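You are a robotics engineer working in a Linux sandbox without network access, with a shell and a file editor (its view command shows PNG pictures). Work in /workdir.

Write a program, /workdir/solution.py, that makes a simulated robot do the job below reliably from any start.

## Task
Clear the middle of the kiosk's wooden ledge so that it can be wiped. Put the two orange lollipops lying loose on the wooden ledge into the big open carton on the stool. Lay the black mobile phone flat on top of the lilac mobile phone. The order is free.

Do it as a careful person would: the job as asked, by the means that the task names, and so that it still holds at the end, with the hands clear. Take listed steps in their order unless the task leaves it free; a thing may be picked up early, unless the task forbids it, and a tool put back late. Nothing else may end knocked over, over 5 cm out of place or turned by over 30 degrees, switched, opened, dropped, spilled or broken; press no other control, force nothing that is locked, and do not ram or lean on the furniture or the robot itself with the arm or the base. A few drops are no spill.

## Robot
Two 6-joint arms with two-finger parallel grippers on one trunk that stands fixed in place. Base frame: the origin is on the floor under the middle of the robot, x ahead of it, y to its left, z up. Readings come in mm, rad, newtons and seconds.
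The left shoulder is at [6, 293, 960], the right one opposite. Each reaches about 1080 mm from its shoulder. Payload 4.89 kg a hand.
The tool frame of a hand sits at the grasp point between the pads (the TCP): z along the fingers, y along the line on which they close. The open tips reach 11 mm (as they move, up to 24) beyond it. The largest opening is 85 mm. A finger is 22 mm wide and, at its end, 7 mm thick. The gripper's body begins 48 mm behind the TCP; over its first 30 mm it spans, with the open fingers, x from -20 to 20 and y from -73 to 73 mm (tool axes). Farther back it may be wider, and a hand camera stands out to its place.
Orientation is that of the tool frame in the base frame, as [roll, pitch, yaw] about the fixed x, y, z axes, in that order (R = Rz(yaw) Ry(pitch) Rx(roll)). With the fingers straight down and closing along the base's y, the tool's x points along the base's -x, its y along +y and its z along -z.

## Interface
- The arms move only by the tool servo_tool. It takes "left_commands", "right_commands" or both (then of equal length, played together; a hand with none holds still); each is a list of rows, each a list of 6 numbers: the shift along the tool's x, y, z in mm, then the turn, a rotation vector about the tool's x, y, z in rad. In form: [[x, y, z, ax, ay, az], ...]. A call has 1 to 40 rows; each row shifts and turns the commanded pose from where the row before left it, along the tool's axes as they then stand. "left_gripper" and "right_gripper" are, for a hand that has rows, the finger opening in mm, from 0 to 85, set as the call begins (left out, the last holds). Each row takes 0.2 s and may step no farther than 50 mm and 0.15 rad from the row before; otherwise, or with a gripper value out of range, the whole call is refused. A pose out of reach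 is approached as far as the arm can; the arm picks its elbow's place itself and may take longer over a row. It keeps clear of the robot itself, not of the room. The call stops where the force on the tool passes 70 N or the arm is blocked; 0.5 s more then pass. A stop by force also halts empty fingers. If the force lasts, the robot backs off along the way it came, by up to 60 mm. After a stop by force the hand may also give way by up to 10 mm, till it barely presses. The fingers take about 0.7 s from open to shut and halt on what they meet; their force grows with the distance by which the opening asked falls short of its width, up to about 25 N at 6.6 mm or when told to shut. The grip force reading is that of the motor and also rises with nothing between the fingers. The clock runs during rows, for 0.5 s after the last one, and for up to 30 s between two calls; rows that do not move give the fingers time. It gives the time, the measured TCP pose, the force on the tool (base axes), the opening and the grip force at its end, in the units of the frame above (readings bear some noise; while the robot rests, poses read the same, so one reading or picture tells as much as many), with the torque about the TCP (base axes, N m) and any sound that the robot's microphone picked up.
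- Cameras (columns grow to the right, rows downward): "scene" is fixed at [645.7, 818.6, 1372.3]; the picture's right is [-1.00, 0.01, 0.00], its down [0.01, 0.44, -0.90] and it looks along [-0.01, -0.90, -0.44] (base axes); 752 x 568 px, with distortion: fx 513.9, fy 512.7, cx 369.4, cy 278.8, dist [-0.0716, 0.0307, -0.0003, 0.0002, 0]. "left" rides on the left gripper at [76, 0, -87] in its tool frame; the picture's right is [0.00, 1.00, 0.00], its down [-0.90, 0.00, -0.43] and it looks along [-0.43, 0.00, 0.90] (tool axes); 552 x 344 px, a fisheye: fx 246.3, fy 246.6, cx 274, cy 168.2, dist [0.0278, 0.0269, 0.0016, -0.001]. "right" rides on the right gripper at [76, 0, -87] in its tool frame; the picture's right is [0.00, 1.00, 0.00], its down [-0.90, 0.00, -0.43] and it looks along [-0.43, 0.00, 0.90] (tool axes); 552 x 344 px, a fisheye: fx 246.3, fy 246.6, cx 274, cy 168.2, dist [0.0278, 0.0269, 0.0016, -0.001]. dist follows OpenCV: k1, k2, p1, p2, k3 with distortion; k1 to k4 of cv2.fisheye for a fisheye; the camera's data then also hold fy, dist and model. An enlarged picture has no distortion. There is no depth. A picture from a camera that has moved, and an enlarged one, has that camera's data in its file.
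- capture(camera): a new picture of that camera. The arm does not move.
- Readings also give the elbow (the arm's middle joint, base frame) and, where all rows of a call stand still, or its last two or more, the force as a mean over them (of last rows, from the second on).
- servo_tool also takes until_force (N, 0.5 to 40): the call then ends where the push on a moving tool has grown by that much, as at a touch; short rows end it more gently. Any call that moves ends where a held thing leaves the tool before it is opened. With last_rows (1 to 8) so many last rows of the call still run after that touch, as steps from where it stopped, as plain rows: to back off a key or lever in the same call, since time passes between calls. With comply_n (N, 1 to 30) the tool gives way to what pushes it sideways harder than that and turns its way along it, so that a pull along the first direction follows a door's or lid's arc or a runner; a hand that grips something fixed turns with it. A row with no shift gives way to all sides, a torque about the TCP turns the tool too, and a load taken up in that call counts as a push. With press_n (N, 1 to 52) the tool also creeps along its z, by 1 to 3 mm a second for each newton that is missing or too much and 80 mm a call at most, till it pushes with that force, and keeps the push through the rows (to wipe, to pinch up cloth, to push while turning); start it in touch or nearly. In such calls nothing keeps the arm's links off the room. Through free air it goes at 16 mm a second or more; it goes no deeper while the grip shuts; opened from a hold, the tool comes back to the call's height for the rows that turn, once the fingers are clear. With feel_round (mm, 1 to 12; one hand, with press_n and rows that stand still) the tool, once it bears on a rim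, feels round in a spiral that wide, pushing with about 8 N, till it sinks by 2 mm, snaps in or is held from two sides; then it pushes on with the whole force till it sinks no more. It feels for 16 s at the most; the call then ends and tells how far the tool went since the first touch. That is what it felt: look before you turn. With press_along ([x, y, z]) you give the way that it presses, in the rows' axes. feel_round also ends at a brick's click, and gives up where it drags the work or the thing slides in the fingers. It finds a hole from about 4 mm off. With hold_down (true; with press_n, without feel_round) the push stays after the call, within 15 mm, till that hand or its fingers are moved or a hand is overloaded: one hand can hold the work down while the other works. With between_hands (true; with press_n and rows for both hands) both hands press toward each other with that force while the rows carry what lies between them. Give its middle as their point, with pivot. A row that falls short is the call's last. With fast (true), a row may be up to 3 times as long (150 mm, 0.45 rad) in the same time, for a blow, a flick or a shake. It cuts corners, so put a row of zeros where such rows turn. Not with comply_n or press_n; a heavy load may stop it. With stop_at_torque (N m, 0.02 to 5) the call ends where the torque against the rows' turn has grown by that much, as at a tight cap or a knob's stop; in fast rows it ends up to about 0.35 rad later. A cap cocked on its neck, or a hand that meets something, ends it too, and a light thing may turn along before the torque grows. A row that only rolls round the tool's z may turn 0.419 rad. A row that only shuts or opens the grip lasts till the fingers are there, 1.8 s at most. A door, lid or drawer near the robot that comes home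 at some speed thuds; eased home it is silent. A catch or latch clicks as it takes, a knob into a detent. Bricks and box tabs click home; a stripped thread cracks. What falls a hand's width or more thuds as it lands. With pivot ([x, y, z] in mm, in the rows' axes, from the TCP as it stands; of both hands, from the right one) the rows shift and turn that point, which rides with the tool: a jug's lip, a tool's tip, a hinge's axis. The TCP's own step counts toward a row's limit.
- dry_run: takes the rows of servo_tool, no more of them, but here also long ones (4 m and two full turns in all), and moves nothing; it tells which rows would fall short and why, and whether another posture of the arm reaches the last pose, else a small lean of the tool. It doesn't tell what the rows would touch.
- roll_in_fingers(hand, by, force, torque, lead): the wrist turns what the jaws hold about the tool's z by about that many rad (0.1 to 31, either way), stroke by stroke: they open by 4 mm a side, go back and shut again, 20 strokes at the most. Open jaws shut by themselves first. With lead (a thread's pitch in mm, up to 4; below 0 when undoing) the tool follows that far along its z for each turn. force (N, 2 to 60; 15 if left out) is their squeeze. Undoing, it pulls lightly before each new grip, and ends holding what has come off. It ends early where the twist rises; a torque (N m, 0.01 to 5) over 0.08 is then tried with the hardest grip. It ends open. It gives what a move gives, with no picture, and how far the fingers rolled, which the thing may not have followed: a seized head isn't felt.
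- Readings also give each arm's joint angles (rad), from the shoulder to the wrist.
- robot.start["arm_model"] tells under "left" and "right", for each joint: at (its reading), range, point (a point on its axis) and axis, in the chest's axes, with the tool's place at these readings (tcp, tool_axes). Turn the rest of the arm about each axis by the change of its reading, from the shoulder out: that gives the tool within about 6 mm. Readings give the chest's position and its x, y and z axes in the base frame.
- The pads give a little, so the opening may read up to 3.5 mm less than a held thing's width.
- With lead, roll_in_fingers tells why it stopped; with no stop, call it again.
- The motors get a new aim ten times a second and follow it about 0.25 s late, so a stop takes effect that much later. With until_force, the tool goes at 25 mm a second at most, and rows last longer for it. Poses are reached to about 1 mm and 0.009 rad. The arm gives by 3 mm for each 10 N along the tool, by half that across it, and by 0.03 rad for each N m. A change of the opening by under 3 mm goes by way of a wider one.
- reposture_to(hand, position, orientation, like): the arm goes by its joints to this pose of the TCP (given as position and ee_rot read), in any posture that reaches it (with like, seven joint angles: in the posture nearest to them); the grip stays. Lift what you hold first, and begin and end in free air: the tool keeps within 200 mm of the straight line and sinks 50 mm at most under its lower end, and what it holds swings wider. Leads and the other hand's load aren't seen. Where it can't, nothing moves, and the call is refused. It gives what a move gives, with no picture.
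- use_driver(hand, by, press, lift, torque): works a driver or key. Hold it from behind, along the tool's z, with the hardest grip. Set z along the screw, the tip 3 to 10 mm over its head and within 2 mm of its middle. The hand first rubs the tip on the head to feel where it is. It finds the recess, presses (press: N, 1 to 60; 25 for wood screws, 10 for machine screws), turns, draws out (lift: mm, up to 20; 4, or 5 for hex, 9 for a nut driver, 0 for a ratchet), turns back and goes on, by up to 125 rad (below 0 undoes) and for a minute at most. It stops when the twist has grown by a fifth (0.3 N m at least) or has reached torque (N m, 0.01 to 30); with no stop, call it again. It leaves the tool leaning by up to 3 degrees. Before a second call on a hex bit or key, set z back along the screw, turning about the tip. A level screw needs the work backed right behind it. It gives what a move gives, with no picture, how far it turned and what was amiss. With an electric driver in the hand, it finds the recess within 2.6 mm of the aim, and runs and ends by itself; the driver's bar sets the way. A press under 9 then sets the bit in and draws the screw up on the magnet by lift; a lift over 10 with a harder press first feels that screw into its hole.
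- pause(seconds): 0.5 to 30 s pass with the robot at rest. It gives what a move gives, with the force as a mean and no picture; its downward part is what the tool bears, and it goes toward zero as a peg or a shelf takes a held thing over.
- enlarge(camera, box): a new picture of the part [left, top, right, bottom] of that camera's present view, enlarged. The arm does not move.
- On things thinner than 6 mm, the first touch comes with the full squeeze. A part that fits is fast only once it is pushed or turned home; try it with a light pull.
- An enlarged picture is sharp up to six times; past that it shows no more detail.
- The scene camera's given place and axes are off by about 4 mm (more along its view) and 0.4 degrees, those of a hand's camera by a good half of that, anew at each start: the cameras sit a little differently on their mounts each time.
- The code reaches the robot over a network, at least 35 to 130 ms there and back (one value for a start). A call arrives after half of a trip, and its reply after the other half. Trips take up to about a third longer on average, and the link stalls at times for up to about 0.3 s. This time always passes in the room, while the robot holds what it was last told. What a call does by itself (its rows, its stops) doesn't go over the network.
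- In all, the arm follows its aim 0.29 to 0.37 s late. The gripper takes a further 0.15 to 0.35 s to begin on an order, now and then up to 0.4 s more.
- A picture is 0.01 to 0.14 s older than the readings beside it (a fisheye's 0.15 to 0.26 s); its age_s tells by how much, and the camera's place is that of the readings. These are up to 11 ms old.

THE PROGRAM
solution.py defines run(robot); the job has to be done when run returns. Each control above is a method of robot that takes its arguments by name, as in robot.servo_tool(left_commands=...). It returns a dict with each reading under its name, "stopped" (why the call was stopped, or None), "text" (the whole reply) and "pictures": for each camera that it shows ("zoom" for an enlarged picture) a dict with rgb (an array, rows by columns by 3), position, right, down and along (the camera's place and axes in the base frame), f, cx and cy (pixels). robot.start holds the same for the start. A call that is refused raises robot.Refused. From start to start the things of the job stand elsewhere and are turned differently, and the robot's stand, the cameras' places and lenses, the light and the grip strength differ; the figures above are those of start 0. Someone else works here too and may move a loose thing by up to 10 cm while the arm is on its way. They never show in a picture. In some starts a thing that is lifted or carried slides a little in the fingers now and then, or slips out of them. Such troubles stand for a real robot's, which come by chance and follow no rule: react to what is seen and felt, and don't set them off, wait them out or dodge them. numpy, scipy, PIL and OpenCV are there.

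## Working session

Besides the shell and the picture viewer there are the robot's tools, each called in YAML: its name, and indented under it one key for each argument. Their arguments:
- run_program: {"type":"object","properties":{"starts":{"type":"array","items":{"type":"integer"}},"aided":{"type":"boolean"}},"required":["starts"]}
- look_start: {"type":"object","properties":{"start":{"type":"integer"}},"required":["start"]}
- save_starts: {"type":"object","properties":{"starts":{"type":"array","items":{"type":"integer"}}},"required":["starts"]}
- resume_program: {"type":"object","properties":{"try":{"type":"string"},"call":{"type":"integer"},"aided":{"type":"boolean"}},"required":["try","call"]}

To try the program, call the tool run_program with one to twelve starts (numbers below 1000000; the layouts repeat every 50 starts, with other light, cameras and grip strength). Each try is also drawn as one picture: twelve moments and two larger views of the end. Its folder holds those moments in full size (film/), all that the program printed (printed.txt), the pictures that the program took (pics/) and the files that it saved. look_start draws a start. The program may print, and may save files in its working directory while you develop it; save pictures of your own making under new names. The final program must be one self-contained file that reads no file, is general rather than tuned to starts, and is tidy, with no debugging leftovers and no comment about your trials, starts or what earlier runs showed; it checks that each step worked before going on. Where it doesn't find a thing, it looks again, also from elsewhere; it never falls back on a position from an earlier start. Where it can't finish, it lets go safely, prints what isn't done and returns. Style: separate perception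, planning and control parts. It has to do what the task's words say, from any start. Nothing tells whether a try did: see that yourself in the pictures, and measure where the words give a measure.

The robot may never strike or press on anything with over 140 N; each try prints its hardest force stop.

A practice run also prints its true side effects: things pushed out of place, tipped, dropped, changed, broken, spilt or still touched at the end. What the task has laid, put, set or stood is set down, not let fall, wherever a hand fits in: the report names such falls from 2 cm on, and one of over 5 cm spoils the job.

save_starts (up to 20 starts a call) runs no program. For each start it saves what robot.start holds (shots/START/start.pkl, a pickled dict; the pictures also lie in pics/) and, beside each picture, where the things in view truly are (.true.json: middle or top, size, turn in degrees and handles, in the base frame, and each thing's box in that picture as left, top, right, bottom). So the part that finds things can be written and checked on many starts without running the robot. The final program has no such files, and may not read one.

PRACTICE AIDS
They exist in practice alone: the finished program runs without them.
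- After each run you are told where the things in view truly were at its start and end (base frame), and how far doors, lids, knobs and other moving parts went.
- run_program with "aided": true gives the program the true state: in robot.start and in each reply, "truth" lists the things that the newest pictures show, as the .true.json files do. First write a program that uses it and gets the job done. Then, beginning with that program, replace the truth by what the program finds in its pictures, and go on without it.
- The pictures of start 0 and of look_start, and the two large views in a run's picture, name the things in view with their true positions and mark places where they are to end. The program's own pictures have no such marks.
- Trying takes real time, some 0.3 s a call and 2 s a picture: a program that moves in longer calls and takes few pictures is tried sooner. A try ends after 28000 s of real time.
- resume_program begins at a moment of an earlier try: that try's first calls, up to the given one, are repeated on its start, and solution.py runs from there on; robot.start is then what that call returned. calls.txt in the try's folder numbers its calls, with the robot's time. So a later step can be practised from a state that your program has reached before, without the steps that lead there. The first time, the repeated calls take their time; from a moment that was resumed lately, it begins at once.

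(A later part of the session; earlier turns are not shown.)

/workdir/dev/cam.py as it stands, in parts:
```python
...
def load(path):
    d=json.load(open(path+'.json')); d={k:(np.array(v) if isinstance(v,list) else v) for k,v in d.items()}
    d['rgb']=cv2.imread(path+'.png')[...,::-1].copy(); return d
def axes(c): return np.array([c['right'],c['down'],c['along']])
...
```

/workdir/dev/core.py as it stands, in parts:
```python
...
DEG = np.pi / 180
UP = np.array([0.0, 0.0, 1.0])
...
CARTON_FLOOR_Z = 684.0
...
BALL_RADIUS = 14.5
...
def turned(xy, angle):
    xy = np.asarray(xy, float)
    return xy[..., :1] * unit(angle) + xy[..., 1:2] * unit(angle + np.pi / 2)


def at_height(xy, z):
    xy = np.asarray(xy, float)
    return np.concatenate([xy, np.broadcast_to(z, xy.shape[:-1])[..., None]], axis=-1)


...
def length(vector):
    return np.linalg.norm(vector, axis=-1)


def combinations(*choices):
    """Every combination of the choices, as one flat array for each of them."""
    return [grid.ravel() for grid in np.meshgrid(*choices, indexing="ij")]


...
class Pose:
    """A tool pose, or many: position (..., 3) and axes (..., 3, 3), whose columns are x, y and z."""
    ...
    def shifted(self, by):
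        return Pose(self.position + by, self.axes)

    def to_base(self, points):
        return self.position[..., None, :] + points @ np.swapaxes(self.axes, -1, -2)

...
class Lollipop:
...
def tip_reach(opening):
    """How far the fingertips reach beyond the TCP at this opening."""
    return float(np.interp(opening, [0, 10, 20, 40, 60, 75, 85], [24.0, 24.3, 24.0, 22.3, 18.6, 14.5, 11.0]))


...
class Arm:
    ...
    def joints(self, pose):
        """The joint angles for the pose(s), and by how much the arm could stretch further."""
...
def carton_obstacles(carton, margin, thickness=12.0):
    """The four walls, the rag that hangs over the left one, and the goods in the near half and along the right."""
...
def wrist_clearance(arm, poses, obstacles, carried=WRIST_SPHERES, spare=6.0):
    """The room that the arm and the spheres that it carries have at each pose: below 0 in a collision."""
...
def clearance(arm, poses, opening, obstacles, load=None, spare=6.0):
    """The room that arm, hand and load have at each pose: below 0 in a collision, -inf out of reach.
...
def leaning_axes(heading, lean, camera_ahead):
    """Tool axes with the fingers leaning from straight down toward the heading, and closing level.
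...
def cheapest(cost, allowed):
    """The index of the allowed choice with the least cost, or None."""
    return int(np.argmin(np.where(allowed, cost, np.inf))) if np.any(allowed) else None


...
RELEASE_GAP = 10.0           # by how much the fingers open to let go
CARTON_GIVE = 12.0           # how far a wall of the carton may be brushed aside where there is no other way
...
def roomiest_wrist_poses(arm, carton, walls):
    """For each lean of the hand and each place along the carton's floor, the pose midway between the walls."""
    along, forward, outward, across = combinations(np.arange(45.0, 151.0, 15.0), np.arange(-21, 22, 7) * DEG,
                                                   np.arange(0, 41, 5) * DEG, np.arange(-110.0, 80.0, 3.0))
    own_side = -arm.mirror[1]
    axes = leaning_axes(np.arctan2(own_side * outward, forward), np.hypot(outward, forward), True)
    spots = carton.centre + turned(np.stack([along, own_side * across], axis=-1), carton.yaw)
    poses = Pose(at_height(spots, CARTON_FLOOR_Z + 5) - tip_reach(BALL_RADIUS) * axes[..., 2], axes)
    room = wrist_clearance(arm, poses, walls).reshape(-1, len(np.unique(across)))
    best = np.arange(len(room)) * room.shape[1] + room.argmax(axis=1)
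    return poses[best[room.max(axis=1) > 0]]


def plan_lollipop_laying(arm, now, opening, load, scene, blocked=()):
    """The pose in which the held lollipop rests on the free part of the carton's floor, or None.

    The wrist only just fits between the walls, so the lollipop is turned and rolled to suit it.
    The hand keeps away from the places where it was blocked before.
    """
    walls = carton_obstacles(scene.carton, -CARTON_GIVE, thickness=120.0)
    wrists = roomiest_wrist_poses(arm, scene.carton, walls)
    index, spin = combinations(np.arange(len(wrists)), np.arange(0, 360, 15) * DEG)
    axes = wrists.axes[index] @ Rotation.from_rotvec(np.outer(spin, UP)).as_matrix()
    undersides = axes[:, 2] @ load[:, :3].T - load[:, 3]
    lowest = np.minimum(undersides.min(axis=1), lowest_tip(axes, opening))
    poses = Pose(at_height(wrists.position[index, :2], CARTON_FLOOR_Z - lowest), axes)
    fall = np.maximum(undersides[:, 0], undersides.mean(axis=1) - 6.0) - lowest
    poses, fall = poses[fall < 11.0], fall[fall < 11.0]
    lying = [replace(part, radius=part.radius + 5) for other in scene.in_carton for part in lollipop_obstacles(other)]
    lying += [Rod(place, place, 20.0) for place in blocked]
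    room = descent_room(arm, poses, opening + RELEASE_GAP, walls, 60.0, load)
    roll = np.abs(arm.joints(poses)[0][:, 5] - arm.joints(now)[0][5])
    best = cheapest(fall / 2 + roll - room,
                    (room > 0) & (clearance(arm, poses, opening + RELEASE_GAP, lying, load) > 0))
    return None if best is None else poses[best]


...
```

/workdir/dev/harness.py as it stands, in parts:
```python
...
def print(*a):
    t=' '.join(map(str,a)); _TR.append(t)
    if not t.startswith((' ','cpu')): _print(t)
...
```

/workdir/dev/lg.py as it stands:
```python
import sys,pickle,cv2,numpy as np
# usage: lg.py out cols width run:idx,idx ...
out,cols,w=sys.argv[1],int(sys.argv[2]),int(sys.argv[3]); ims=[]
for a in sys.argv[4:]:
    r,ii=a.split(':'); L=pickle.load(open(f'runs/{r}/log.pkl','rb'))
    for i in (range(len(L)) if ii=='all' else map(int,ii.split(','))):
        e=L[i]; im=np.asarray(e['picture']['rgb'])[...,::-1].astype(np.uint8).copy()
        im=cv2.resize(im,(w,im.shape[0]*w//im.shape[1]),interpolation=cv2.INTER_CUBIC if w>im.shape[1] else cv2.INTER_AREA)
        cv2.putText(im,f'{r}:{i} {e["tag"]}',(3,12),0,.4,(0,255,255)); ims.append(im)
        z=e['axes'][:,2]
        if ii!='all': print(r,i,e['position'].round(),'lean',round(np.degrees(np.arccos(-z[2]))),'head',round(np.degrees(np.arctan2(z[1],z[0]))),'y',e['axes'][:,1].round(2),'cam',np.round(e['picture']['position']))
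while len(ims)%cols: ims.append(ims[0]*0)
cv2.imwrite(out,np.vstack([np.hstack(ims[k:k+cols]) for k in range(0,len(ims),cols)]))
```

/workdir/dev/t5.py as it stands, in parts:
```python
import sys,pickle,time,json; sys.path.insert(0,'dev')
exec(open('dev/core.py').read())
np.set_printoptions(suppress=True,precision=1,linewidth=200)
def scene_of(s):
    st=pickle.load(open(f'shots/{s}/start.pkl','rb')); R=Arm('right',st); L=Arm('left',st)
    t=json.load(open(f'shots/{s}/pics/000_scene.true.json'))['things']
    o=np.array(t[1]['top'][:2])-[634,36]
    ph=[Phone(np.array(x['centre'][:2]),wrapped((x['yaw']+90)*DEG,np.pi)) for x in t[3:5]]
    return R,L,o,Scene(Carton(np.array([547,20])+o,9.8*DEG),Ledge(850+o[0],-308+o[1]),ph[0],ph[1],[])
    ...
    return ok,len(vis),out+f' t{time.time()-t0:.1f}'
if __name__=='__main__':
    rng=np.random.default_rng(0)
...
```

run_program:
  starts: [403,413,417,418,421,422,423,424]
  aided: true

```text
start 403: the program ran to its end; ended at 224 s after 113 calls; force stops 0; side effects: none; picture: runs/041_start403/film.png
truly, at the start (base frame, mm): lollipop middle [934.0, 191.0, 939.0], turned -15.0 degrees; big carton top [634.0, 86.0, 684.0], turned -80.0 degrees; lollipop middle [915.0, 148.0, 939.0], turned -30.0 degrees; mobile phone middle [932.0, -5.0, 934.0], turned 26.0 degrees; mobile phone middle [945.0, -195.0, 934.0], turned -90.0 degrees
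truly, at the end (base frame, mm): mobile phone middle [945.0, -196.0, 943.0], turned 88.0 degrees; mobile phone middle [945.0, -195.0, 934.0], turned -90.0 degrees; wrapped bonbon middle [896.0, -406.0, 1305.0], turned 90.0 degrees; wrapped bonbon middle [896.0, -389.0, 1192.0], turned -95.0 degrees; beige rag middle [702.0, 279.0, 923.0], its own corners [[626.0, 315.0, 807.0], [615.0, 233.0, 904.0], [774.0, 249.0, 879.0], [789.0, 300.0, 844.0]], 24% lying open; wrapped bonbon middle [903.0, -430.0, 1283.0], turned -54.0 degrees; wrapped bonbon middle [898.0, -440.0, 1193.0], turned -87.0 degrees; wrapped bonbon middle [900.0, -426.0, 1166.0], turned 101.0 degrees; wrapped bonbon middle [915.0, -395.0, 1283.0], turned 0.0 degrees; wrapped bonbon middle [911.0, -379.0, 1166.0], turned 179.0 degrees; wrapped bonbon middle [906.0, -490.0, 1195.0], turned -61.0 degrees; lollipop middle [929.0, 452.0, 1145.0], turned 16.0 degrees; wrapped bonbon middle [934.0, -427.0, 1304.0], turned 25.0 degrees; lollipop middle [939.0, 548.0, 1237.0], turned 0.0 degrees; wrapped bonbon middle [933.0, -397.0, 1189.0], turned 157.0 degrees; wrapped bonbon middle [928.0, -456.0, 1187.0], turned 46.0 degrees
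truly, parts that move: brass door key turns from -35 (shut) to 100 (open) degrees: -0 at the start, -0 to -0 on the way, -0 at the end; steel door key turns from -35 (shut) to 100 (open) degrees: 0 at the start, 0 to 0 on the way, 0 at the end
Done: the middle of the ledge is clear.

start 413: the program ran to its end; ended at 224 s after 110 calls; force stops 0; side effects: none; picture: runs/041_start413/film.png
truly, at the start (base frame, mm): lollipop middle [934.0, 141.0, 939.0], turned -15.0 degrees; big carton top [634.0, 36.0, 684.0], turned -80.0 degrees; lollipop middle [915.0, 98.0, 939.0], turned -30.0 degrees; mobile phone middle [942.0, -35.0, 934.0], turned 53.0 degrees; mobile phone middle [945.0, -245.0, 934.0], turned -90.0 degrees; beige rag middle [702.0, 229.0, 923.0], its own corners [[626.0, 265.0, 807.0], [615.0, 183.0, 904.0], [774.0, 199.0, 879.0], [789.0, 250.0, 844.0]], 24% lying open; lollipop middle [937.0, 413.0, 1251.0], turned 3.0 degrees; lollipop middle [929.0, 402.0, 1145.0], turned 16.0 degrees; lollipop middle [931.0, 421.0, 1238.0], turned -35.0 degrees
truly, at the end (base frame, mm): lollipop middle [651.0, 15.0, 694.0], turned 76.0 degrees; mobile phone middle [945.0, -245.0, 943.0], turned 86.0 degrees; mobile phone middle [945.0, -245.0, 934.0], turned -90.0 degrees; wrapped bonbon middle [896.0, -456.0, 1305.0], turned 90.0 degrees; wrapped bonbon middle [896.0, -439.0, 1192.0], turned -95.0 degrees; lollipop middle [937.0, 413.0, 1251.0], turned 3.0 degrees; lollipop middle [931.0, 421.0, 1238.0], turned -35.0 degrees; wrapped bonbon middle [903.0, -480.0, 1283.0], turned -54.0 degrees; wrapped bonbon middle [898.0, -490.0, 1193.0], turned -87.0 degrees; wrapped bonbon middle [915.0, -445.0, 1283.0], turned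 0.0 degrees; beige rag middle [703.0, 229.0, 923.0], its own corners [[627.0, 265.0, 807.0], [616.0, 183.0, 904.0], [774.0, 198.0, 879.0], [790.0, 249.0, 844.0]], 24% lying open; wrapped bonbon middle [911.0, -429.0, 1166.0], turned 179.0 degrees; lollipop middle [932.0, 531.0, 1263.0], turned 18.0 degrees; lollipop middle [929.0, 402.0, 1145.0], turned 16.0 degrees; lollipop middle [935.0, 435.0, 1124.0], turned 22.0 degrees
truly, parts that move: brass door key turns from -35 (shut) to 100 (open) degrees: -0 at the start, -0 to -0 on the way, -0 at the end; steel door key turns from -35 (shut) to 100 (open) degrees: 0 at the start, 0 to 0 on the way, 0 at the end
Done: the middle of the ledge is clear.

start 417: the program ran to its end; ended at 206 s after 103 calls; force stops 0; side effects: none; picture: runs/041_start417/film.png
truly, at the start (base frame, mm): lollipop middle [934.0, 141.0, 939.0], turned -15.0 degrees; big carton top [634.0, 36.0, 684.0], turned -80.0 degrees; lollipop middle [915.0, 98.0, 939.0], turned -30.0 degrees; mobile phone middle [948.0, -81.0, 934.0], turned -83.0 degrees; mobile phone middle [945.0, -245.0, 934.0], turned -90.0 degrees; beige rag middle [702.0, 229.0, 923.0], its own corners [[626.0, 265.0, 807.0], [615.0, 183.0, 904.0], [774.0, 199.0, 879.0], [789.0, 250.0, 844.0]], 24% lying open; lollipop middle [929.0, 402.0, 1145.0], turned 16.0 degrees; lollipop middle [937.0, 413.0, 1251.0], turned 3.0 degrees; lollipop middle [931.0, 421.0, 1238.0], turned -35.0 degrees
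truly, at the end (base frame, mm): mobile phone middle [945.0, -245.0, 943.0], turned -94.0 degrees; mobile phone middle [945.0, -245.0, 934.0], turned -90.0 degrees; wrapped bonbon middle [896.0, -456.0, 1305.0], turned 90.0 degrees; lollipop middle [937.0, 413.0, 1251.0], turned 3.0 degrees; wrapped bonbon middle [896.0, -439.0, 1192.0], turned -95.0 degrees; lollipop middle [931.0, 421.0, 1238.0], turned -35.0 degrees; wrapped bonbon middle [903.0, -480.0, 1283.0], turned -54.0 degrees; wrapped bonbon middle [894.0, -519.0, 1279.0], turned -90.0 degrees; wrapped bonbon middle [898.0, -490.0, 1193.0], turned -87.0 degrees; beige rag middle [702.0, 229.0, 923.0], its own corners [[626.0, 265.0, 807.0], [615.0, 183.0, 904.0], [774.0, 199.0, 879.0], [789.0, 250.0, 844.0]], 24% lying open; wrapped bonbon middle [915.0, -445.0, 1283.0], turned 0.0 degrees; wrapped bonbon middle [900.0, -476.0, 1166.0], turned 101.0 degrees; lollipop middle [932.0, 531.0, 1263.0], turned 18.0 degrees; wrapped bonbon middle [911.0, -429.0, 1166.0], turned 179.0 degrees; lollipop middle [929.0, 402.0, 1145.0], turned 16.0 degrees; lollipop middle [935.0, 435.0, 1124.0], turned 22.0 degrees
truly, parts that move: brass door key turns from -35 (shut) to 100 (open) degrees: -0 at the start, -0 to -0 on the way, -0 at the end; steel door key turns from -35 (shut) to 100 (open) degrees: 0 at the start, 0 to 0 on the way, 0 at the end
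Setback: the thing is no longer where it was seen
Done: the middle of the ledge is clear.

start 418: the program ran to its end; ended at 203 s after 98 calls; force stops 0; side effects: none; picture: runs/041_start418/film.png
truly, at the start (base frame, mm): lollipop middle [934.0, 141.0, 939.0], turned -15.0 degrees; big carton top [634.0, 36.0, 684.0], turned -80.0 degrees; lollipop middle [915.0, 97.0, 939.0], turned -30.0 degrees; mobile phone middle [933.0, -45.0, 934.0], turned -15.0 degrees; mobile phone middle [945.0, -245.0, 934.0], turned -90.0 degrees
truly, at the end (base frame, mm): lollipop middle [680.0, -33.0, 694.0], turned -9.0 degrees; mobile phone middle [946.0, -245.0, 943.0], turned -94.0 degrees; mobile phone middle [945.0, -245.0, 934.0], turned -90.0 degrees; wrapped bonbon middle [896.0, -456.0, 1305.0], turned 90.0 degrees; wrapped bonbon middle [896.0, -439.0, 1192.0], turned -95.0 degrees; lollipop middle [937.0, 413.0, 1251.0], turned 3.0 degrees; lollipop middle [931.0, 420.0, 1238.0], turned -35.0 degrees; wrapped bonbon middle [903.0, -480.0, 1283.0], turned -54.0 degrees; wrapped bonbon middle [894.0, -519.0, 1279.0], turned -90.0 degrees; wrapped bonbon middle [898.0, -490.0, 1193.0], turned -87.0 degrees; wrapped bonbon middle [915.0, -445.0, 1283.0], turned 0.0 degrees; wrapped bonbon middle [900.0, -477.0, 1166.0], turned 101.0 degrees; beige rag middle [702.0, 229.0, 923.0], its own corners [[626.0, 265.0, 807.0], [615.0, 183.0, 904.0], [774.0, 199.0, 879.0], [789.0, 249.0, 844.0]], 24% lying open; wrapped bonbon middle [911.0, -429.0, 1166.0], turned 179.0 degrees; lollipop middle [939.0, 498.0, 1237.0], turned 0.0 degrees; lollipop middle [932.0, 531.0, 1263.0], turned 18.0 degrees
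truly, parts that move: brass door key turns from -35 (shut) to 100 (open) degrees: -0 at the start, -0 to -0 on the way, -0 at the end; steel door key turns from -35 (shut) to 100 (open) degrees: 0 at the start, 0 to 0 on the way, 0 at the end
Done: the middle of the ledge is clear.

start 421: the program ran to its end; ended at 195 s after 97 calls; force stops 0; side effects: none; picture: runs/041_start421/film.png
truly, at the start (base frame, mm): lollipop middle [934.0, 141.0, 939.0], turned -15.0 degrees; big carton top [634.0, 36.0, 684.0], turned -80.0 degrees; lollipop middle [915.0, 97.0, 939.0], turned -30.0 degrees; mobile phone middle [954.0, -22.0, 934.0], turned 94.0 degrees; mobile phone middle [941.0, -227.0, 934.0], turned -92.0 degrees
truly, at the end (base frame, mm): lollipop middle [652.0, 15.0, 694.0], turned 75.0 degrees; mobile phone middle [942.0, -228.0, 943.0], turned 87.0 degrees; mobile phone middle [941.0, -227.0, 934.0], turned -92.0 degrees; wrapped bonbon middle [896.0, -456.0, 1305.0], turned 90.0 degrees; wrapped bonbon middle [896.0, -439.0, 1192.0], turned -95.0 degrees; lollipop middle [937.0, 413.0, 1251.0], turned 3.0 degrees; lollipop middle [931.0, 420.0, 1238.0], turned -35.0 degrees; wrapped bonbon middle [903.0, -480.0, 1283.0], turned -54.0 degrees; wrapped bonbon middle [894.0, -519.0, 1279.0], turned -90.0 degrees; wrapped bonbon middle [898.0, -490.0, 1193.0], turned -87.0 degrees; wrapped bonbon middle [900.0, -477.0, 1166.0], turned 101.0 degrees; wrapped bonbon middle [915.0, -445.0, 1283.0], turned 0.0 degrees; lollipop middle [939.0, 498.0, 1237.0], turned 0.0 degrees; wrapped bonbon middle [911.0, -429.0, 1166.0], turned 179.0 degrees; beige rag middle [703.0, 228.0, 923.0], its own corners [[626.0, 265.0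, 807.0], [616.0, 183.0, 904.0], [774.0, 198.0, 879.0], [790.0, 248.0, 844.0]], 24% lying open; lollipop middle [929.0, 402.0, 1145.0], turned 16.0 degrees
truly, parts that move: brass door key turns from -35 (shut) to 100 (open) degrees: -0 at the start, -0 to -0 on the way, -0 at the end; steel door key turns from -35 (shut) to 100 (open) degrees: 0 at the start, 0 to 0 on the way, 0 at the end
Done: the middle of the ledge is clear.

start 422: the program ran to its end; ended at 214 s after 110 calls; force stops 0; side effects: none; picture: runs/041_start422/film.png
truly, at the start (base frame, mm): lollipop middle [934.0, 141.0, 939.0], turned -15.0 degrees; big carton top [634.0, 36.0, 684.0], turned -80.0 degrees; lollipop middle [915.0, 97.0, 939.0], turned -30.0 degrees; mobile phone middle [971.0, -62.0, 934.0], turned -177.0 degrees; mobile phone middle [945.0, -245.0, 934.0], turned -90.0 degrees; beige rag middle [702.0, 229.0, 923.0], its own corners [[626.0, 265.0, 807.0], [615.0, 183.0, 904.0], [774.0, 199.0, 879.0], [789.0, 249.0, 844.0]], 24% lying open; lollipop middle [937.0, 413.0, 1251.0], turned 3.0 degrees; lollipop middle [929.0, 402.0, 1145.0], turned 16.0 degrees; lollipop middle [931.0, 420.0, 1238.0], turned -35.0 degrees
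truly, at the end (base frame, mm): mobile phone middle [946.0, -246.0, 943.0], turned 88.0 degrees; mobile phone middle [945.0, -245.0, 934.0], turned -90.0 degrees; wrapped bonbon middle [896.0, -456.0, 1305.0], turned 90.0 degrees; wrapped bonbon middle [896.0, -439.0, 1192.0], turned -95.0 degrees; lollipop middle [937.0, 413.0, 1251.0], turned 3.0 degrees; lollipop middle [931.0, 420.0, 1238.0], turned -35.0 degrees; wrapped bonbon middle [903.0, -480.0, 1283.0], turned -54.0 degrees; wrapped bonbon middle [894.0, -519.0, 1279.0], turned -90.0 degrees; wrapped bonbon middle [898.0, -490.0, 1193.0], turned -87.0 degrees; wrapped bonbon middle [915.0, -445.0, 1283.0], turned 0.0 degrees; beige rag middle [702.0, 229.0, 923.0], its own corners [[626.0, 265.0, 807.0], [615.0, 183.0, 904.0], [774.0, 199.0, 879.0], [789.0, 249.0, 844.0]], 24% lying open; wrapped bonbon middle [911.0, -429.0, 1166.0], turned 179.0 degrees; lollipop middle [932.0, 531.0, 1263.0], turned 18.0 degrees; lollipop middle [929.0, 402.0, 1145.0], turned 16.0 degrees; wrapped bonbon middle [906.0, -540.0, 1195.0], turned -61.0 degrees; lollipop middle [935.0, 435.0, 1124.0], turned 22.0 degrees
truly, parts that move: brass door key turns from -35 (shut) to 100 (open) degrees: -0 at the start, -0 to -0 on the way, -0 at the end; steel door key turns from -35 (shut) to 100 (open) degrees: 0 at the start, 0 to 0 on the way, 0 at the end
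Done: the middle of the ledge is clear.

start 423: the program ran to its end; ended at 234 s after 114 calls; force stops 0; side effects: none; picture: runs/041_start423/film.png
truly, at the start (base frame, mm): lollipop middle [934.0, 141.0, 939.0], turned -15.0 degrees; big carton top [634.0, 36.0, 684.0], turned -80.0 degrees; lollipop middle [915.0, 97.0, 939.0], turned -30.0 degrees; mobile phone middle [960.0, -46.0, 934.0], turned 0.0 degrees; mobile phone middle [945.0, -245.0, 934.0], turned -90.0 degrees; beige rag middle [702.0, 229.0, 923.0], its own corners [[626.0, 265.0, 807.0], [615.0, 183.0, 904.0], [774.0, 199.0, 879.0], [789.0, 249.0, 844.0]], 24% lying open; big carton middle [542.0, 44.0, 836.0], turned -80.0 degrees; wrapped bonbon middle [896.0, -439.0, 1192.0], turned -95.0 degrees; wrapped bonbon middle [896.0, -456.0, 1305.0], turned 90.0 degrees
truly, at the end (base frame, mm): lollipop middle [670.0, 49.0, 694.0], turned 58.0 degrees; big carton top [634.0, 36.0, 684.0], turned -80.0 degrees; lollipop middle [643.0, -22.0, 694.0], turned 170.0 degrees; mobile phone middle [945.0, -246.0, 943.0], turned -94.0 degrees; mobile phone middle [945.0, -245.0, 934.0], turned -90.0 degrees; wrapped bonbon middle [896.0, -456.0, 1305.0], turned 90.0 degrees; wrapped bonbon middle [896.0, -439.0, 1192.0], turned -95.0 degrees; lollipop middle [937.0, 413.0, 1251.0], turned 3.0 degrees; lollipop middle [931.0, 420.0, 1238.0], turned -35.0 degrees; wrapped bonbon middle [903.0, -480.0, 1283.0], turned -54.0 degrees; wrapped bonbon middle [898.0, -490.0, 1193.0], turned -87.0 degrees; wrapped bonbon middle [915.0, -445.0, 1283.0], turned 0.0 degrees; beige rag middle [702.0, 229.0, 923.0], its own corners [[626.0, 265.0, 807.0], [615.0, 183.0, 904.0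], [774.0, 199.0, 879.0], [789.0, 249.0, 844.0]], 24% lying open; wrapped bonbon middle [911.0, -429.0, 1166.0], turned 179.0 degrees; lollipop middle [939.0, 498.0, 1237.0], turned 0.0 degrees; lollipop middle [929.0, 402.0, 1145.0], turned 16.0 degrees
truly, parts that move: brass door key turns from -35 (shut) to 100 (open) degrees: -0 at the start, -0 to -0 on the way, -0 at the end; steel door key turns from -35 (shut) to 100 (open) degrees: 0 at the start, 0 to 0 on the way, 0 at the end
Done: the middle of the ledge is clear.

start 424: the program ran to its end; ended at 239 s after 113 calls; force stops 0; side effects: none; picture: runs/041_start424/film.png
truly, at the start (base frame, mm): lollipop middle [934.0, 141.0, 939.0], turned -15.0 degrees; big carton top [634.0, 36.0, 684.0], turned -80.0 degrees; lollipop middle [915.0, 98.0, 939.0], turned -30.0 degrees; mobile phone middle [945.0, -62.0, 934.0], turned 77.0 degrees; mobile phone middle [927.0, -244.0, 934.0], turned 93.0 degrees; beige rag middle [702.0, 229.0, 923.0], its own corners [[626.0, 265.0, 807.0], [615.0, 183.0, 904.0], [774.0, 199.0, 879.0], [789.0, 250.0, 844.0]], 24% lying open; lollipop middle [929.0, 402.0, 1145.0], turned 16.0 degrees; lollipop middle [937.0, 413.0, 1251.0], turned 3.0 degrees; big carton middle [542.0, 44.0, 836.0], turned -80.0 degrees; lollipop middle [931.0, 421.0, 1238.0], turned -35.0 degrees
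truly, at the end (base frame, mm): lollipop middle [652.0, 22.0, 694.0], turned 76.0 degrees; mobile phone middle [927.0, -244.0, 943.0], turned 92.0 degrees; mobile phone middle [927.0, -244.0, 934.0], turned 93.0 degrees; wrapped bonbon middle [896.0, -456.0, 1305.0], turned 90.0 degrees; wrapped bonbon middle [896.0, -439.0, 1192.0], turned -95.0 degrees; lollipop middle [937.0, 413.0, 1251.0], turned 3.0 degrees; lollipop middle [931.0, 421.0, 1238.0], turned -35.0 degrees; wrapped bonbon middle [903.0, -480.0, 1283.0], turned -54.0 degrees; wrapped bonbon middle [894.0, -519.0, 1279.0], turned -90.0 degrees; wrapped bonbon middle [898.0, -490.0, 1193.0], turned -87.0 degrees; wrapped bonbon middle [915.0, -445.0, 1283.0], turned 0.0 degrees; wrapped bonbon middle [900.0, -476.0, 1166.0], turned 101.0 degrees; beige rag middle [702.0, 229.0, 923.0], its own corners [[626.0, 265.0, 807.0], [615.0, 183.0, 904.0], [774.0, 199.0, 879.0], [789.0, 250.0, 844.0]], 24% lying open; wrapped bonbon middle [911.0, -429.0, 1166.0], turned 179.0 degrees; lollipop middle [939.0, 498.0, 1237.0], turned 0.0 degrees; lollipop middle [929.0, 402.0, 1145.0], turned 16.0 degrees
truly, parts that move: brass door key turns from -35 (shut) to 100 (open) degrees: -0 at the start, -0 to -0 on the way, -0 at the end; steel door key turns from -35 (shut) to 100 (open) degrees: 0 at the start, 0 to 0 on the way, 0 at the end
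Done: the middle of the ledge is clear.
```

```bash
cd /workdir && cat > dev/t43.py <<'E'
import sys; sys.path.insert(0,'dev')
from t5 import *
for s in (300,303,305,306,309):
    R,L,o,sc=scene_of(s)
    walls=carton_obstacles(sc.carton,-CARTON_GIVE,thickness=120.)
    for arm in (L,R):
        w=roomiest_wrist_poses(arm,sc.carton,walls)
        if not len(w): print(s,o,arm.name,'none'); continue
        room=wrist_clearance(arm,w,walls)-CARTON_GIVE; i=room.argmax()
        print(s,o,arm.name,len(w),'best room %.1f'%room[i],w.position[i],w.axes[i,:,2]*57.3,'slack %.0f'%arm.joints(w[i])[1])
E
python3 dev/t43.py; cat dev/cart.py; python3 dev/cart.py 'runs/039*'
```

```text
300 [0. 0.] left 297 best room 7.5 [603.8 -31.7 712.6] [ -6.9   9.9 -56. ] slack 170
300 [0. 0.] right 331 best room 10.8 [604.9 110.7 712.9] [  7.   -5.  -56.7] slack 174
303 [ 0. 50.] left 364 best room 11.1 [611.5 -21.9 713. ] [ -7.    0.  -56.9] slack 199
303 [ 0. 50.] right 212 best room 5.4 [576.7 164.5 713.1] [  0.   -5.  -57.1] slack 132
305 [-50.   0.] left 281 best room 8.1 [566.2 -32.1 712.8] [  0.   10.  -56.4] slack 222
305 [-50.   0.] right 389 best room 10.8 [554.9 110.7 712.9] [  7.   -5.  -56.7] slack 208
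306 [50.  0.] left 236 best room 3.1 [654.3 -34.7 712.6] [ -6.9   9.9 -56. ] slack 129
306 [50.  0.] right 277 best room 9.2 [654.9 110.7 712.9] [  7.   -5.  -56.7] slack 138
309 [50. 50.] left 332 best room 8.2 [655.7  24.2 712.1] [-13.8   9.9 -54.7] slack 137
309 [50. 50.] right 132 best room 4.4 [626.2 167.5 713.1] [  0.   -5.  -57.1] slack 97
import sys; sys.path.insert(0,'dev'); import data,numpy as np
last={}
for e in data.looks(sys.argv[1:]):
    for t in e['truth']:
        if t['name'] in ('big carton','beige rag','blue wafer carton'):
            k=(e['run'],t['name'],'top' in t); p=np.array(t.get('centre',t.get('top')))
            if k in last and np.abs(p-last[k][0]).max()>2.5: print(e['run'],t['name'],last[k][1],'->',e['i'],e['tag'].split('<')[1],p-last[k][0])
            if k not in last or np.abs(p-last[k][0]).max()>2.5: last[k]=[p,e['i']]
            last[k][1]=e['i']
```

```bash
cd /workdir && cat dev/data.py; python3 dev/cart.py '039*' '037*' '036*' '04*'; cat > dev/t44.py <<'E'
import sys,glob; sys.path.insert(0,'dev')
from t5 import *
for d in sorted(glob.glob('runs/039*')+glob.glob('runs/040*')):
    s=int(d.split('start')[1]); R,L,o,sc=scene_of(300+s%50)
    mv=pickle.load(open(d+'/moves.pkl','rb'))[0]; out=[]
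    walls=carton_obstacles(sc.carton,0.,thickness=120.)
    for m in mv:
        if m['stopped'] and m['position'][2]<740:
            p=Pose(np.array(m['position']),Rotation.from_euler('xyz',m['ee_rot']).as_matrix())[None]
            out.append((np.round(m['position'][:2]),np.array([min(clearance(L,p.shifted(h*UP),35,[w])[0] for h in range(0,300,20)) for w in walls[:5]])))
    print(d,o,*out)
E
python3 dev/t44.py | sed 's/array//g'
```

```text
import pickle,glob,json,re,numpy as np
def offset(s):
    t=json.load(open(f'/workdir/shots/{s%50}/pics/000_scene.true.json'))['things']
    return np.array(t[1]['top'][:2])-[634,36]
def looks(pats):
    for pat in pats:
        for f in sorted(glob.glob(f'/workdir/runs/{pat}/log.pkl')):
            s=int(re.search(r'start(\d+)',f)[1])
            for i,e in enumerate(pickle.load(open(f,'rb'))):
                e.update(start=s,i=i,run=f.split('/')[-2],off=offset(s)); yield e

_C={}
def view(e,G):
    k=(e['run'],e.get('hand') or ('left' if e['position'][1]-e['off'][1]>-100 and not any(w in e['tag'] for w in ('phone',)) or 'lolli' in e['tag'] else 'right'))
    if 'camera_offset' in e: _C[k]=e['camera_offset']
    if k not in _C:
        st=pickle.load(open(f"/workdir/shots/{e['start']}/start.pkl",'rb')); n=k[1]
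        _C[k]=G['measure_camera_offset'](st['pictures'][n],G['Pose'](np.array(st[n+'_position']),G['Rotation'].from_euler('xyz',st[n+'_ee_rot']).as_matrix()),85.)
    p=G['Pose'](e['position'],e['axes']); v=G['View'](e['picture'],p,e['opening'],_C[k])
    if e.get('load') is not None and np.shape(e['load'])[-1:]==(4,): v.hide(p.to_base(G['sphere_outline'](e['load'])))
    return v
039_start256 beige rag 6 -> 7 survey_carton [ 3. -2.  0.]
039_start256 big carton 11 -> 12 survey_carton [ 4. -5.  0.]
039_start256 beige rag 11 -> 12 survey_carton [ 5. -5.  0.]
039_start256 big carton 11 -> 12 survey_carton [ 5. -4.  0.]
039_start265 big carton 11 -> 12 survey_carton [ 3. -4.  0.]
039_start265 beige rag 11 -> 12 survey_carton [ 5. -5.  0.]
039_start265 big carton 11 -> 12 survey_carton [ 3. -3.  0.]
039_start277 big carton 16 -> 19 survey_ledge [1. 3. 0.]
runs/039_start209 [50. 50.] (([693.,  66.]), ([ 9.8, 25. ,  6.6,  6.8,  4.7])) (([728.,  23.]), ([ 4.6, 25. ,  6. ,  1. ,  5.9]))
runs/039_start251 [50. 50.] (([691.,  65.]), ([10.3, 25. ,  4.5,  8.3,  7.6])) (([726.,  20.]), ([ 4.3, 25. ,  2.3,  3.2,  9.4]))
runs/039_start254 [50. 50.] (([692.,  68.]), ([10.2, 25. ,  6.7,  6.6,  5.1])) (([726.,  23.]), ([ 4.7, 25. ,  5.9,  1.3,  6. ]))
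runs/039_start256 [50.  0.] (([691.,   9.]), ([ 3.8, 25. , -0.8,  2.3,  3.1])) (([730., -41.]), ([-4.4, 25. , -9.3, -2.4,  7.1]))
runs/039_start259 [50. 50.] (([695.,  43.]), ([ 9.5, 25. ,  3.1, 10.5,  8.3])) (([736.,  43.]), ([ 0.6, 25. ,  0.8,  2.5,  4.1]))
runs/039_start264 [50. 50.] (([697.,  47.]), ([ 9.1, 25. ,  6. ,  8.8,  4.9])) (([738.,  44.]), ([ 0.3, 25. ,  1.6,  1.5,  3.2]))
runs/039_start265 [50.  0.] (([691.,  11.]), ([ 4.4, 25. ,  0.3,  1.6,  2.5])) (([727., -38.]), ([-3.3, 25. , -7.2, -2.9,  6.1]))
runs/039_start266 [50. 50.] (([695.,  45.]), ([ 9.9, 25. ,  6.7,  8.6,  5.1])) (([738.,  44.]), ([ 0.3, 25. ,  1.2,  1.8,  3.7]))
runs/039_start277 [50. 50.] (([692.,  69.]), ([10.4, 25. ,  8.2,  5.9,  4. ])) (([728.,  24.]), ([ 4.2, 25. ,  5.6,  1.2,  6. ]))
runs/039_start309 [50. 50.] (([695.,  45.]), ([ 9.6, 25. ,  3.7, 10.5,  7.6])) (([738.,  43.]), ([ 0.3, 25. ,  0.9,  2.1,  3.9]))
runs/040_start164 [50. 50.] (([695.,  46.]), ([10.1, 25. ,  7.4,  8.2,  4.6])) (([738.,  49.]), ([ 1.2, 25. ,  5.9, -1. , -0.3]))
runs/040_start309 [50. 50.] (([690.,  66.]), ([11.3, 25. ,  6.6,  7.8,  6.2])) (([711.,  21.]), ([ 9.6, 25. ,  5.7,  3.1, 13.3]))
runs/040_start400 [0. 0.] (([656.,  12.]), ([20.9, 25. ,  4.2,  4.4,  1.8])) (([664., -33.]), ([15.9, 25. ,  1.3,  3.4,  2.6]))
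runs/040_start402 [0. 0.] (([652.,  10.]), ([19.7, 25. ,  2.6,  2.7,  4. ])) (([648., -32.]), ([21.7, 25. ,  5.9,  2.4,  7. ]))
runs/040_start403 [ 0. 50.] (([659.,  44.]), ([25. , 25. ,  6.7,  6.8,  8.6])) (([650.,  86.]), ([25. , 25. ,  6.6,  5.3,  9.9]))
runs/040_start407 [ 0. 50.] (([658.,  43.]), ([25. , 25. ,  5.6,  8.3,  9.8])) (([637.,  85.]), ([25. , 25. ,  5.2, 10. ,  4. ]))
runs/040_start408 [0. 0.] (([654.,  13.]), ([21.5, 25. ,  5.4,  3.2,  2. ])) (([661., -29.]), ([18.1, 25. ,  5.8,  1. ,  0.4]))
runs/040_start410 [0. 0.] (([655.,   9.]), ([20.8, 25. ,  2. ,  6.1,  3.6])) (([661., -33.]), ([16.9, 25. ,  2.5,  3. ,  2.5]))
```

```bash
cd /workdir && cat > dev/t45.py <<'E'
import sys,glob; sys.path.insert(0,'dev')
from t5 import *
R,arm,o,sc=scene_of(306); carton=sc.carton
walls=carton_obstacles(carton,-12.,thickness=120.)
AL=np.arange(45.,200,10); AC=np.arange(-110.,20,3.)
along,across,forward,outward=combinations(AL,AC,np.arange(-28,22,3.5)*DEG,np.arange(-5,36,2.5)*DEG)
axes=leaning_axes(np.arctan2(outward,forward),np.hypot(outward,forward),True)
spots=carton.centre+turned(np.stack([along,across],-1),carton.yaw)
poses=Pose(at_height(spots,CARTON_FLOOR_Z+5)-tip_reach(BALL_RADIUS)*axes[...,2],axes)
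room=(wrist_clearance(arm,poses,walls)-12).reshape(len(AL),len(AC),-1).max(-1)
np.set_printoptions(linewidth=250)
print('   ',AC[::2].astype(int))
for a,r in zip(AL,room): print('%3d'%a,np.array2string(np.maximum(r.reshape(-1,2).max(1),-99).round().astype(int),formatter={'int':lambda x:'%4d'%x}))
E
python3 dev/t45.py; grep -h "LOOK 7 \|LOOK 12 \|LOOK 6 \|LOOK 11 " -A2 runs/039_start256/trace.txt | cut -c1-200; python3 dev/lg.py dev/o1.png 2 700 039_start256:6,7,11,12
```

```text
    [-110 -104  -98  -92  -86  -80  -74  -68  -62  -56  -50  -44  -38  -32  -26  -20  -14   -8   -2    4   10   16]
 45 [   2    2    2    2    3    2    3    3    3    3    3    3    2    3    3    2    2    1    1    0    0   -2]
 55 [   1    2    2    2    2    2    2    2    2    2    2    2    2    2    2    1    1    0    1    0   -1   -1]
 65 [   0    1    1    2    2    2    2    1    2    2    2    2    2    1    1    0    0    0   -1   -1   -2   -2]
 75 [  -1   -1   -1    0    0    1    1    1    1    1    1    1    0    0    0    0   -1   -1   -2   -2   -4   -3]
 85 [  -1   -1   -1   -1   -1   -1   -1   -1   -1   -1   -1   -1   -1   -1   -2   -1   -3   -3   -3   -3   -4   -5]
 95 [  -2   -2   -1   -1   -2   -1   -2   -2   -2   -1   -2   -1   -2   -2   -3   -3   -3   -3   -4   -5   -5   -6]
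105 [  -4   -4   -3   -3   -2   -2   -2   -2   -2   -2   -3   -3   -4   -3   -4   -4   -4   -5   -5   -7   -7   -8]
115 [  -4   -4   -4   -5   -4   -5   -4   -5   -4   -4   -4   -4   -4   -5   -5   -6   -6   -7   -7   -7   -9   -9]
125 [  -7   -6   -7   -5   -6   -5   -5   -5   -5   -6   -5   -6   -6   -7   -7   -7   -7   -8   -9   -9  -10  -11]
135 [  -7   -7   -8   -7   -8   -7   -8   -7   -7   -7   -7   -7   -8   -7   -9   -8   -9   -9  -10  -11  -12  -13]
145 [  -9  -10   -9   -9   -8   -8   -8   -8   -9   -8   -9   -9  -10  -10  -10  -11  -11  -11  -12  -12  -13  -14]
155 [ -11  -11  -11  -11  -10  -11  -10  -10  -10  -10  -10  -11  -11  -12  -12  -12  -12  -13  -14  -15  -16  -17]
165 [ -14  -13  -13  -13  -12  -12  -12  -13  -12  -13  -12  -13  -13  -13  -14  -14  -15  -16  -17  -17  -17  -19]
175 [ -15  -15  -15  -14  -14  -14  -15  -14  -14  -14  -15  -15  -15  -15  -17  -16  -17  -18  -18  -20  -21  -21]
185 [ -17  -17  -17  -17  -17  -17  -17  -16  -16  -17  -17  -18  -18  -18  -19  -19  -20  -20  -21  -22  -23  -24]
195 [ -20  -20  -20  -20  -19  -19  -19  -19  -20  -20  -20  -20  -21  -21  -21  -22  -23  -23  -25  -25  -26  -28]
 LOOK 6 lay_lollipop<lollipop_step<persist [('lol', 702, 53, 1043, 73, 33), ('lol', 965, 98, 939, -30, 8), ('mob', 993, -88, 934, -179, 0), ('mob', 995, -245, 934, -90, 0), ('lol', 813, -80, 694, -168
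    shows_carton True
  #28 t61.7 left rows33 {'until_force': 20.0} [692.2, 6.7, 742.1] w 29.6 gf 40.1 F [0.8, 0.1, -0.1]  []
--
 LOOK 7 views_from<survey_carton<lollipop_step [('lol', 699, 49, 694, 75, 46), ('lol', 965, 98, 939, -30, 8), ('mob', 993, -88, 934, -179, 0), ('mob', 995, -245, 934, -90, 0)]
    refit_carton (599,19,9.2)
    find_lollipops [(692,15,75,684)]
--
 LOOK 11 lay_lollipop<lollipop_step<persist [('lol', 699, 49, 694, 75, 46), ('lol', 752, -14, 1044, 48, 16), ('mob', 993, -88, 934, -179, 0), ('mob', 995, -245, 934, -90, 0), ('lol', 814, -83, 694, -1
    shows_carton True
  #56 t123.6 left rows33 {'until_force': 20.0} [729.9, -40.5, 742.9] w 28.4 gf 39.8 F [0.1, 1.9, -0.3]  []
--
 LOOK 12 views_from<survey_carton<lollipop_step [('lol', 701, 45, 694, 75, 46), ('lol', 750, -12, 694, 47, 8), ('mob', 993, -88, 934, -179, 0), ('mob', 995, -245, 934, -90, 0)]
    refit_carton (601,16,8.5)
    find_lollipops [(727,-39,46,684) (694,11,74.6,684)]
039_start256 6 [ 694.   13. 1066.] lean 21 head 110 y [ 0.99  0.09 -0.09] cam [ 701.   54. 1173.]
039_start256 7 [ 694.   41. 1133.] lean 25 head 0 y [-0. -1. -0.] cam [ 726.   40. 1244.]
039_start256 11 [ 730.  -40. 1064.] lean 10 head 91 y [-0.71  0.7   0.12] cam [ 677. -108. 1141.]
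039_start256 12 [ 699.   40. 1132.] lean 25 head 0 y [-0. -1. -0.] cam [ 731.   39. 1243.]
```

View /workdir/dev/o1.png

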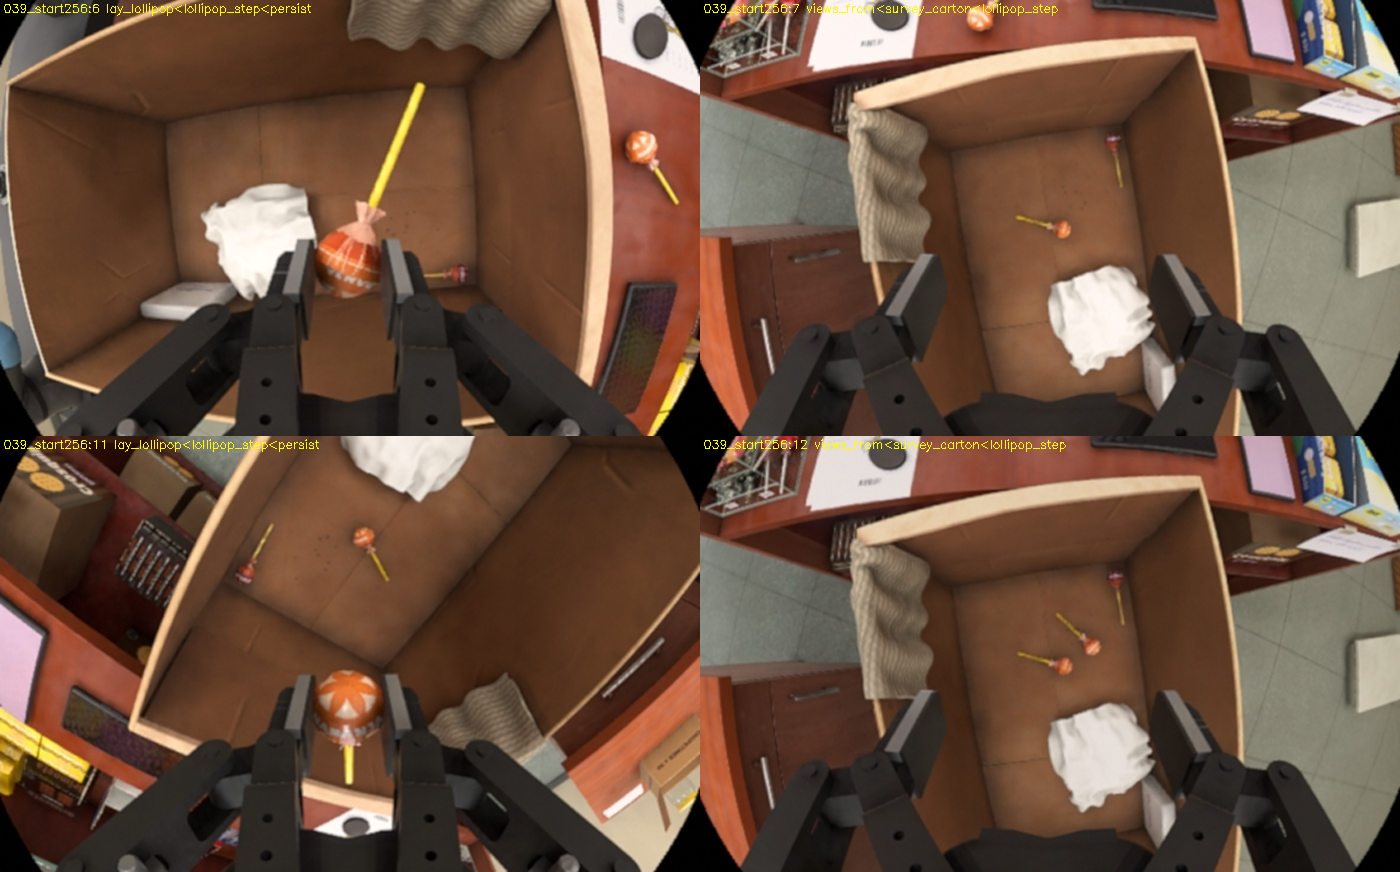

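```bash
cd /workdir && cat > dev/t46.py <<'E'
import sys,glob; sys.path.insert(0,'dev')
import t5
from t5 import *
src=open('dev/core.py').read()
def variant(subs):
    s=src
    for a,b in subs: assert s.count(a)==1,a; s=s.replace(a,b)
    G={'__name__':'t5'}; exec(s,G); return G
W=("fall / 2 + roll - room,","fall / 2 + roll - room + 3 * np.maximum(0, CARTON_GIVE + 2 - room),")
FINE=("np.arange(45.0, 151.0, 15.0), np.arange(-21, 22, 7) * DEG","np.arange(45.0, 116.0, 10.0), np.arange(-20, 21, 4) * DEG")
OUT=("np.arange(0, 41, 5) * DEG, np.arange(-110.0, 80.0, 3.0)","np.arange(0, 41, 3) * DEG, np.arange(-100.0, 80.0, 3.0)")
M=("part.radius + 5","part.radius + 1")
V={'now':[],'w':[W],'wm':[W,M],'wf':[W,FINE],'wfo':[W,FINE,OUT],'wfom':[W,FINE,OUT,M]}
for name in sys.argv[1].split(','):
    G=variant(V[name]); print(name)
    for d in sys.argv[2:]:
        s=int(d.split('start')[1]); R,L,o,sc=scene_of(300+s%50); log=pickle.load(open(f'runs/{d}/log.pkl','rb')); out=''
        walls=carton_obstacles(sc.carton,0.,thickness=120.)[:5]
        for i,e in enumerate(log):
            if not e['tag'].startswith('lay_l'): continue
            now=Pose(log[i-1]['position'],log[i-1]['axes']); t=time.time()
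            p=G['plan_lollipop_laying'](L,now,e['opening'],e['load'],sc); t=time.time()-t; p=Pose(p.position,p.axes)
            b=p.to_base(e['load'][:,:3]); sc.in_carton.append(Lollipop(b[0,:2],np.arctan2(*(b[-1]-b[0])[1::-1]),CARTON_FLOOR_Z))
            out+=f" | {turned(p.position[:2]-sc.carton.centre,-sc.carton.yaw)} yaw{sc.in_carton[-1].yaw/DEG:.0f} ball{b[0,2]-698.5:.0f} end{b[-1,2]-686:.0f} room {min(clearance(L,p[None].shifted(h*UP),35,walls)[0] for h in range(0,300,20)):.1f} t{t:.1f}"
        print('  ',d,out)
E
python3 dev/t46.py now,w,wm,wf,wfo,wfom 039_start256 039_start265 039_start259 040_start400
```

```text
now
   039_start256  | [ 91.4 -25.6] yaw72 ball0 end1 room -0.3 t0.5 | [119.3 -78.1] yaw47 ball7 end0 room -4.6 t0.5
   039_start265  | [ 91.4 -25.6] yaw73 ball0 end1 room -0.3 t0.5 | [119.3 -78.1] yaw47 ball7 end0 room -4.6 t0.5
   039_start259  | [ 91.8 -41.6] yaw105 ball0 end0 room 4.9 t0.6 | [133.9 -50.2] yaw33 ball4 end4 room 0.2 t0.6
   040_start400  | [103.6 -28.1] yaw53 ball0 end0 room 2.2 t0.5 | [104.3 -72.1] yaw31 ball1 end3 room 1.4 t0.6
w
   039_start256  | [ 77.2 -66.6] yaw129 ball5 end0 room 1.6 t0.5 | [ 91.4 -25.6] yaw81 ball4 end14 room -1.7 t0.5
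   039_start265  | [ 91.4 -25.6] yaw73 ball0 end1 room -0.3 t0.5 | [119.3 -78.1] yaw47 ball7 end0 room -4.6 t0.5
   039_start259  | [ 91.8 -41.6] yaw105 ball0 end0 room 4.9 t0.5 | [131.1 -55.7] yaw-20 ball11 end0 room 1.5 t0.6
   040_start400  | [103.6 -28.1] yaw53 ball0 end0 room 2.2 t0.6 | [104.3 -72.1] yaw31 ball1 end3 room 1.4 t0.6
wm
   039_start256  | [ 77.2 -66.6] yaw129 ball5 end0 room 1.6 t0.6 | [ 91.4 -25.6] yaw81 ball4 end14 room -1.7 t0.6
   039_start265  | [ 91.4 -25.6] yaw73 ball0 end1 room -0.3 t0.6 | [118.6 -34.1] yaw21 ball8 end0 room -3.8 t0.6
   039_start259  | [ 91.8 -41.6] yaw105 ball0 end0 room 4.9 t0.6 | [119.3 -69.1] yaw18 ball8 end0 room 4.4 t0.6
   040_start400  | [103.6 -28.1] yaw53 ball0 end0 room 2.2 t0.6 | [104.3 -72.1] yaw31 ball1 end3 room 1.4 t0.6
wf
   039_start256  | [ 87.2 -44.7] yaw94 ball0 end0 room 1.1 t1.0 | [114.9 -12.3] yaw31 ball6 end1 room -5.5 t1.0
   039_start265  | [ 87.2 -44.7] yaw95 ball0 end0 room 1.1 t1.0 | [114.9 -12.3] yaw31 ball6 end1 room -5.5 t1.0
   039_start259  | [105.2 -22.4] yaw64 ball1 end0 room 4.9 t1.0 | [114.3 -69.1] yaw162 ball8 end0 room 4.4 t1.1
   040_start400  | [102.  -30.9] yaw42 ball0 end0 room 2.4 t1.0 | [ 94.3 -69.1] yaw16 ball2 end0 room 2.4 t1.0
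wfo
   039_start256  | [ 77.2 -43.7] yaw122 ball0 end2 room 2.1 t1.4 | [115.4 -38.6] yaw33 ball9 end0 room -2.8 t1.4
   039_start265  | [ 77.2 -43.7] yaw122 ball0 end2 room 2.1 t1.3 | [115.4 -38.6] yaw33 ball9 end0 room -2.8 t1.4
   039_start259  | [ 87.  -26.9] yaw131 ball0 end3 room 6.1 t1.3 | [112.5 -65.7] yaw-15 ball11 end0 room 2.2 t1.5
   040_start400  | [103.7 -35.4] yaw67 ball0 end1 room 3.2 t1.3 | [ 94.4 -73.7] yaw31 ball1 end2 room 2.1 t1.5
wfom
   039_start256  | [ 77.2 -43.7] yaw122 ball0 end2 room 2.1 t1.4 | [115.4 -38.6] yaw33 ball9 end0 room -2.8 t1.4
   039_start265  | [ 77.2 -43.7] yaw122 ball0 end2 room 2.1 t1.3 | [114.1 -66. ] yaw47 ball4 end0 room -3.1 t1.4
   039_start259  | [ 87.  -26.9] yaw131 ball0 end3 room 6.1 t1.4 | [114.1 -60. ] yaw162 ball7 end0 room 4.3 t1.4
   040_start400  | [103.7 -35.4] yaw67 ball0 end1 room 3.2 t1.3 | [ 94.4 -73.7] yaw31 ball1 end2 room 2.1 t1.5
```

```bash
cd /workdir && python3 - <<'E'
s=open('dev/t46.py').read()
s=s.replace("V={'now'",'''OLD=src[src.index("    best = cheapest(fall / 2"):src.index("    return None if best is None else poses[best]",src.index("    best = cheapest(fall / 2"))]
def P(d): return (OLD,"""    cost = fall / 2 + roll - room + 3 * np.maximum(0, CARTON_GIVE + 2 - room)
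    free = (room > 0) & (clearance(arm, poses, opening + RELEASE_GAP, lying, load) > 0)
    if not scene.in_carton:
        apart = length(poses.position[:, None, :2] - poses.position[free, :2]) > %f
        cost = cost + np.where(apart, cost[free], 100.0).min(axis=1, initial=100.0)
"""%d)
V={'p':[P(45),M],'pf':[P(45),M,FINE,OUT],'pf55':[P(55),M,FINE,OUT],'now\'''')
open('dev/t46.py','w').write(s)
E
ls -d runs/03[4-9]_start*{06,12,15,20,28,56,62,65,70,78} 2>/dev/null; python3 dev/t46.py p,pf,pf55 039_start256 039_start265 039_start259 040_start400
```

```text
runs/036_start320
runs/036_start362
runs/038_start212
runs/038_start220
runs/038_start228
runs/039_start256
runs/039_start265
pTraceback (most recent call last):
  File "/workdir/dev/t46.py", line 29, in <module>
    p=G['plan_lollipop_laying'](L,now,e['opening'],e['load'],sc); t=time.time()-t; p=Pose(p.position,p.axes)
  File "<string>", line 1048, in plan_lollipop_laying
NameError: name 'best' is not defined
```

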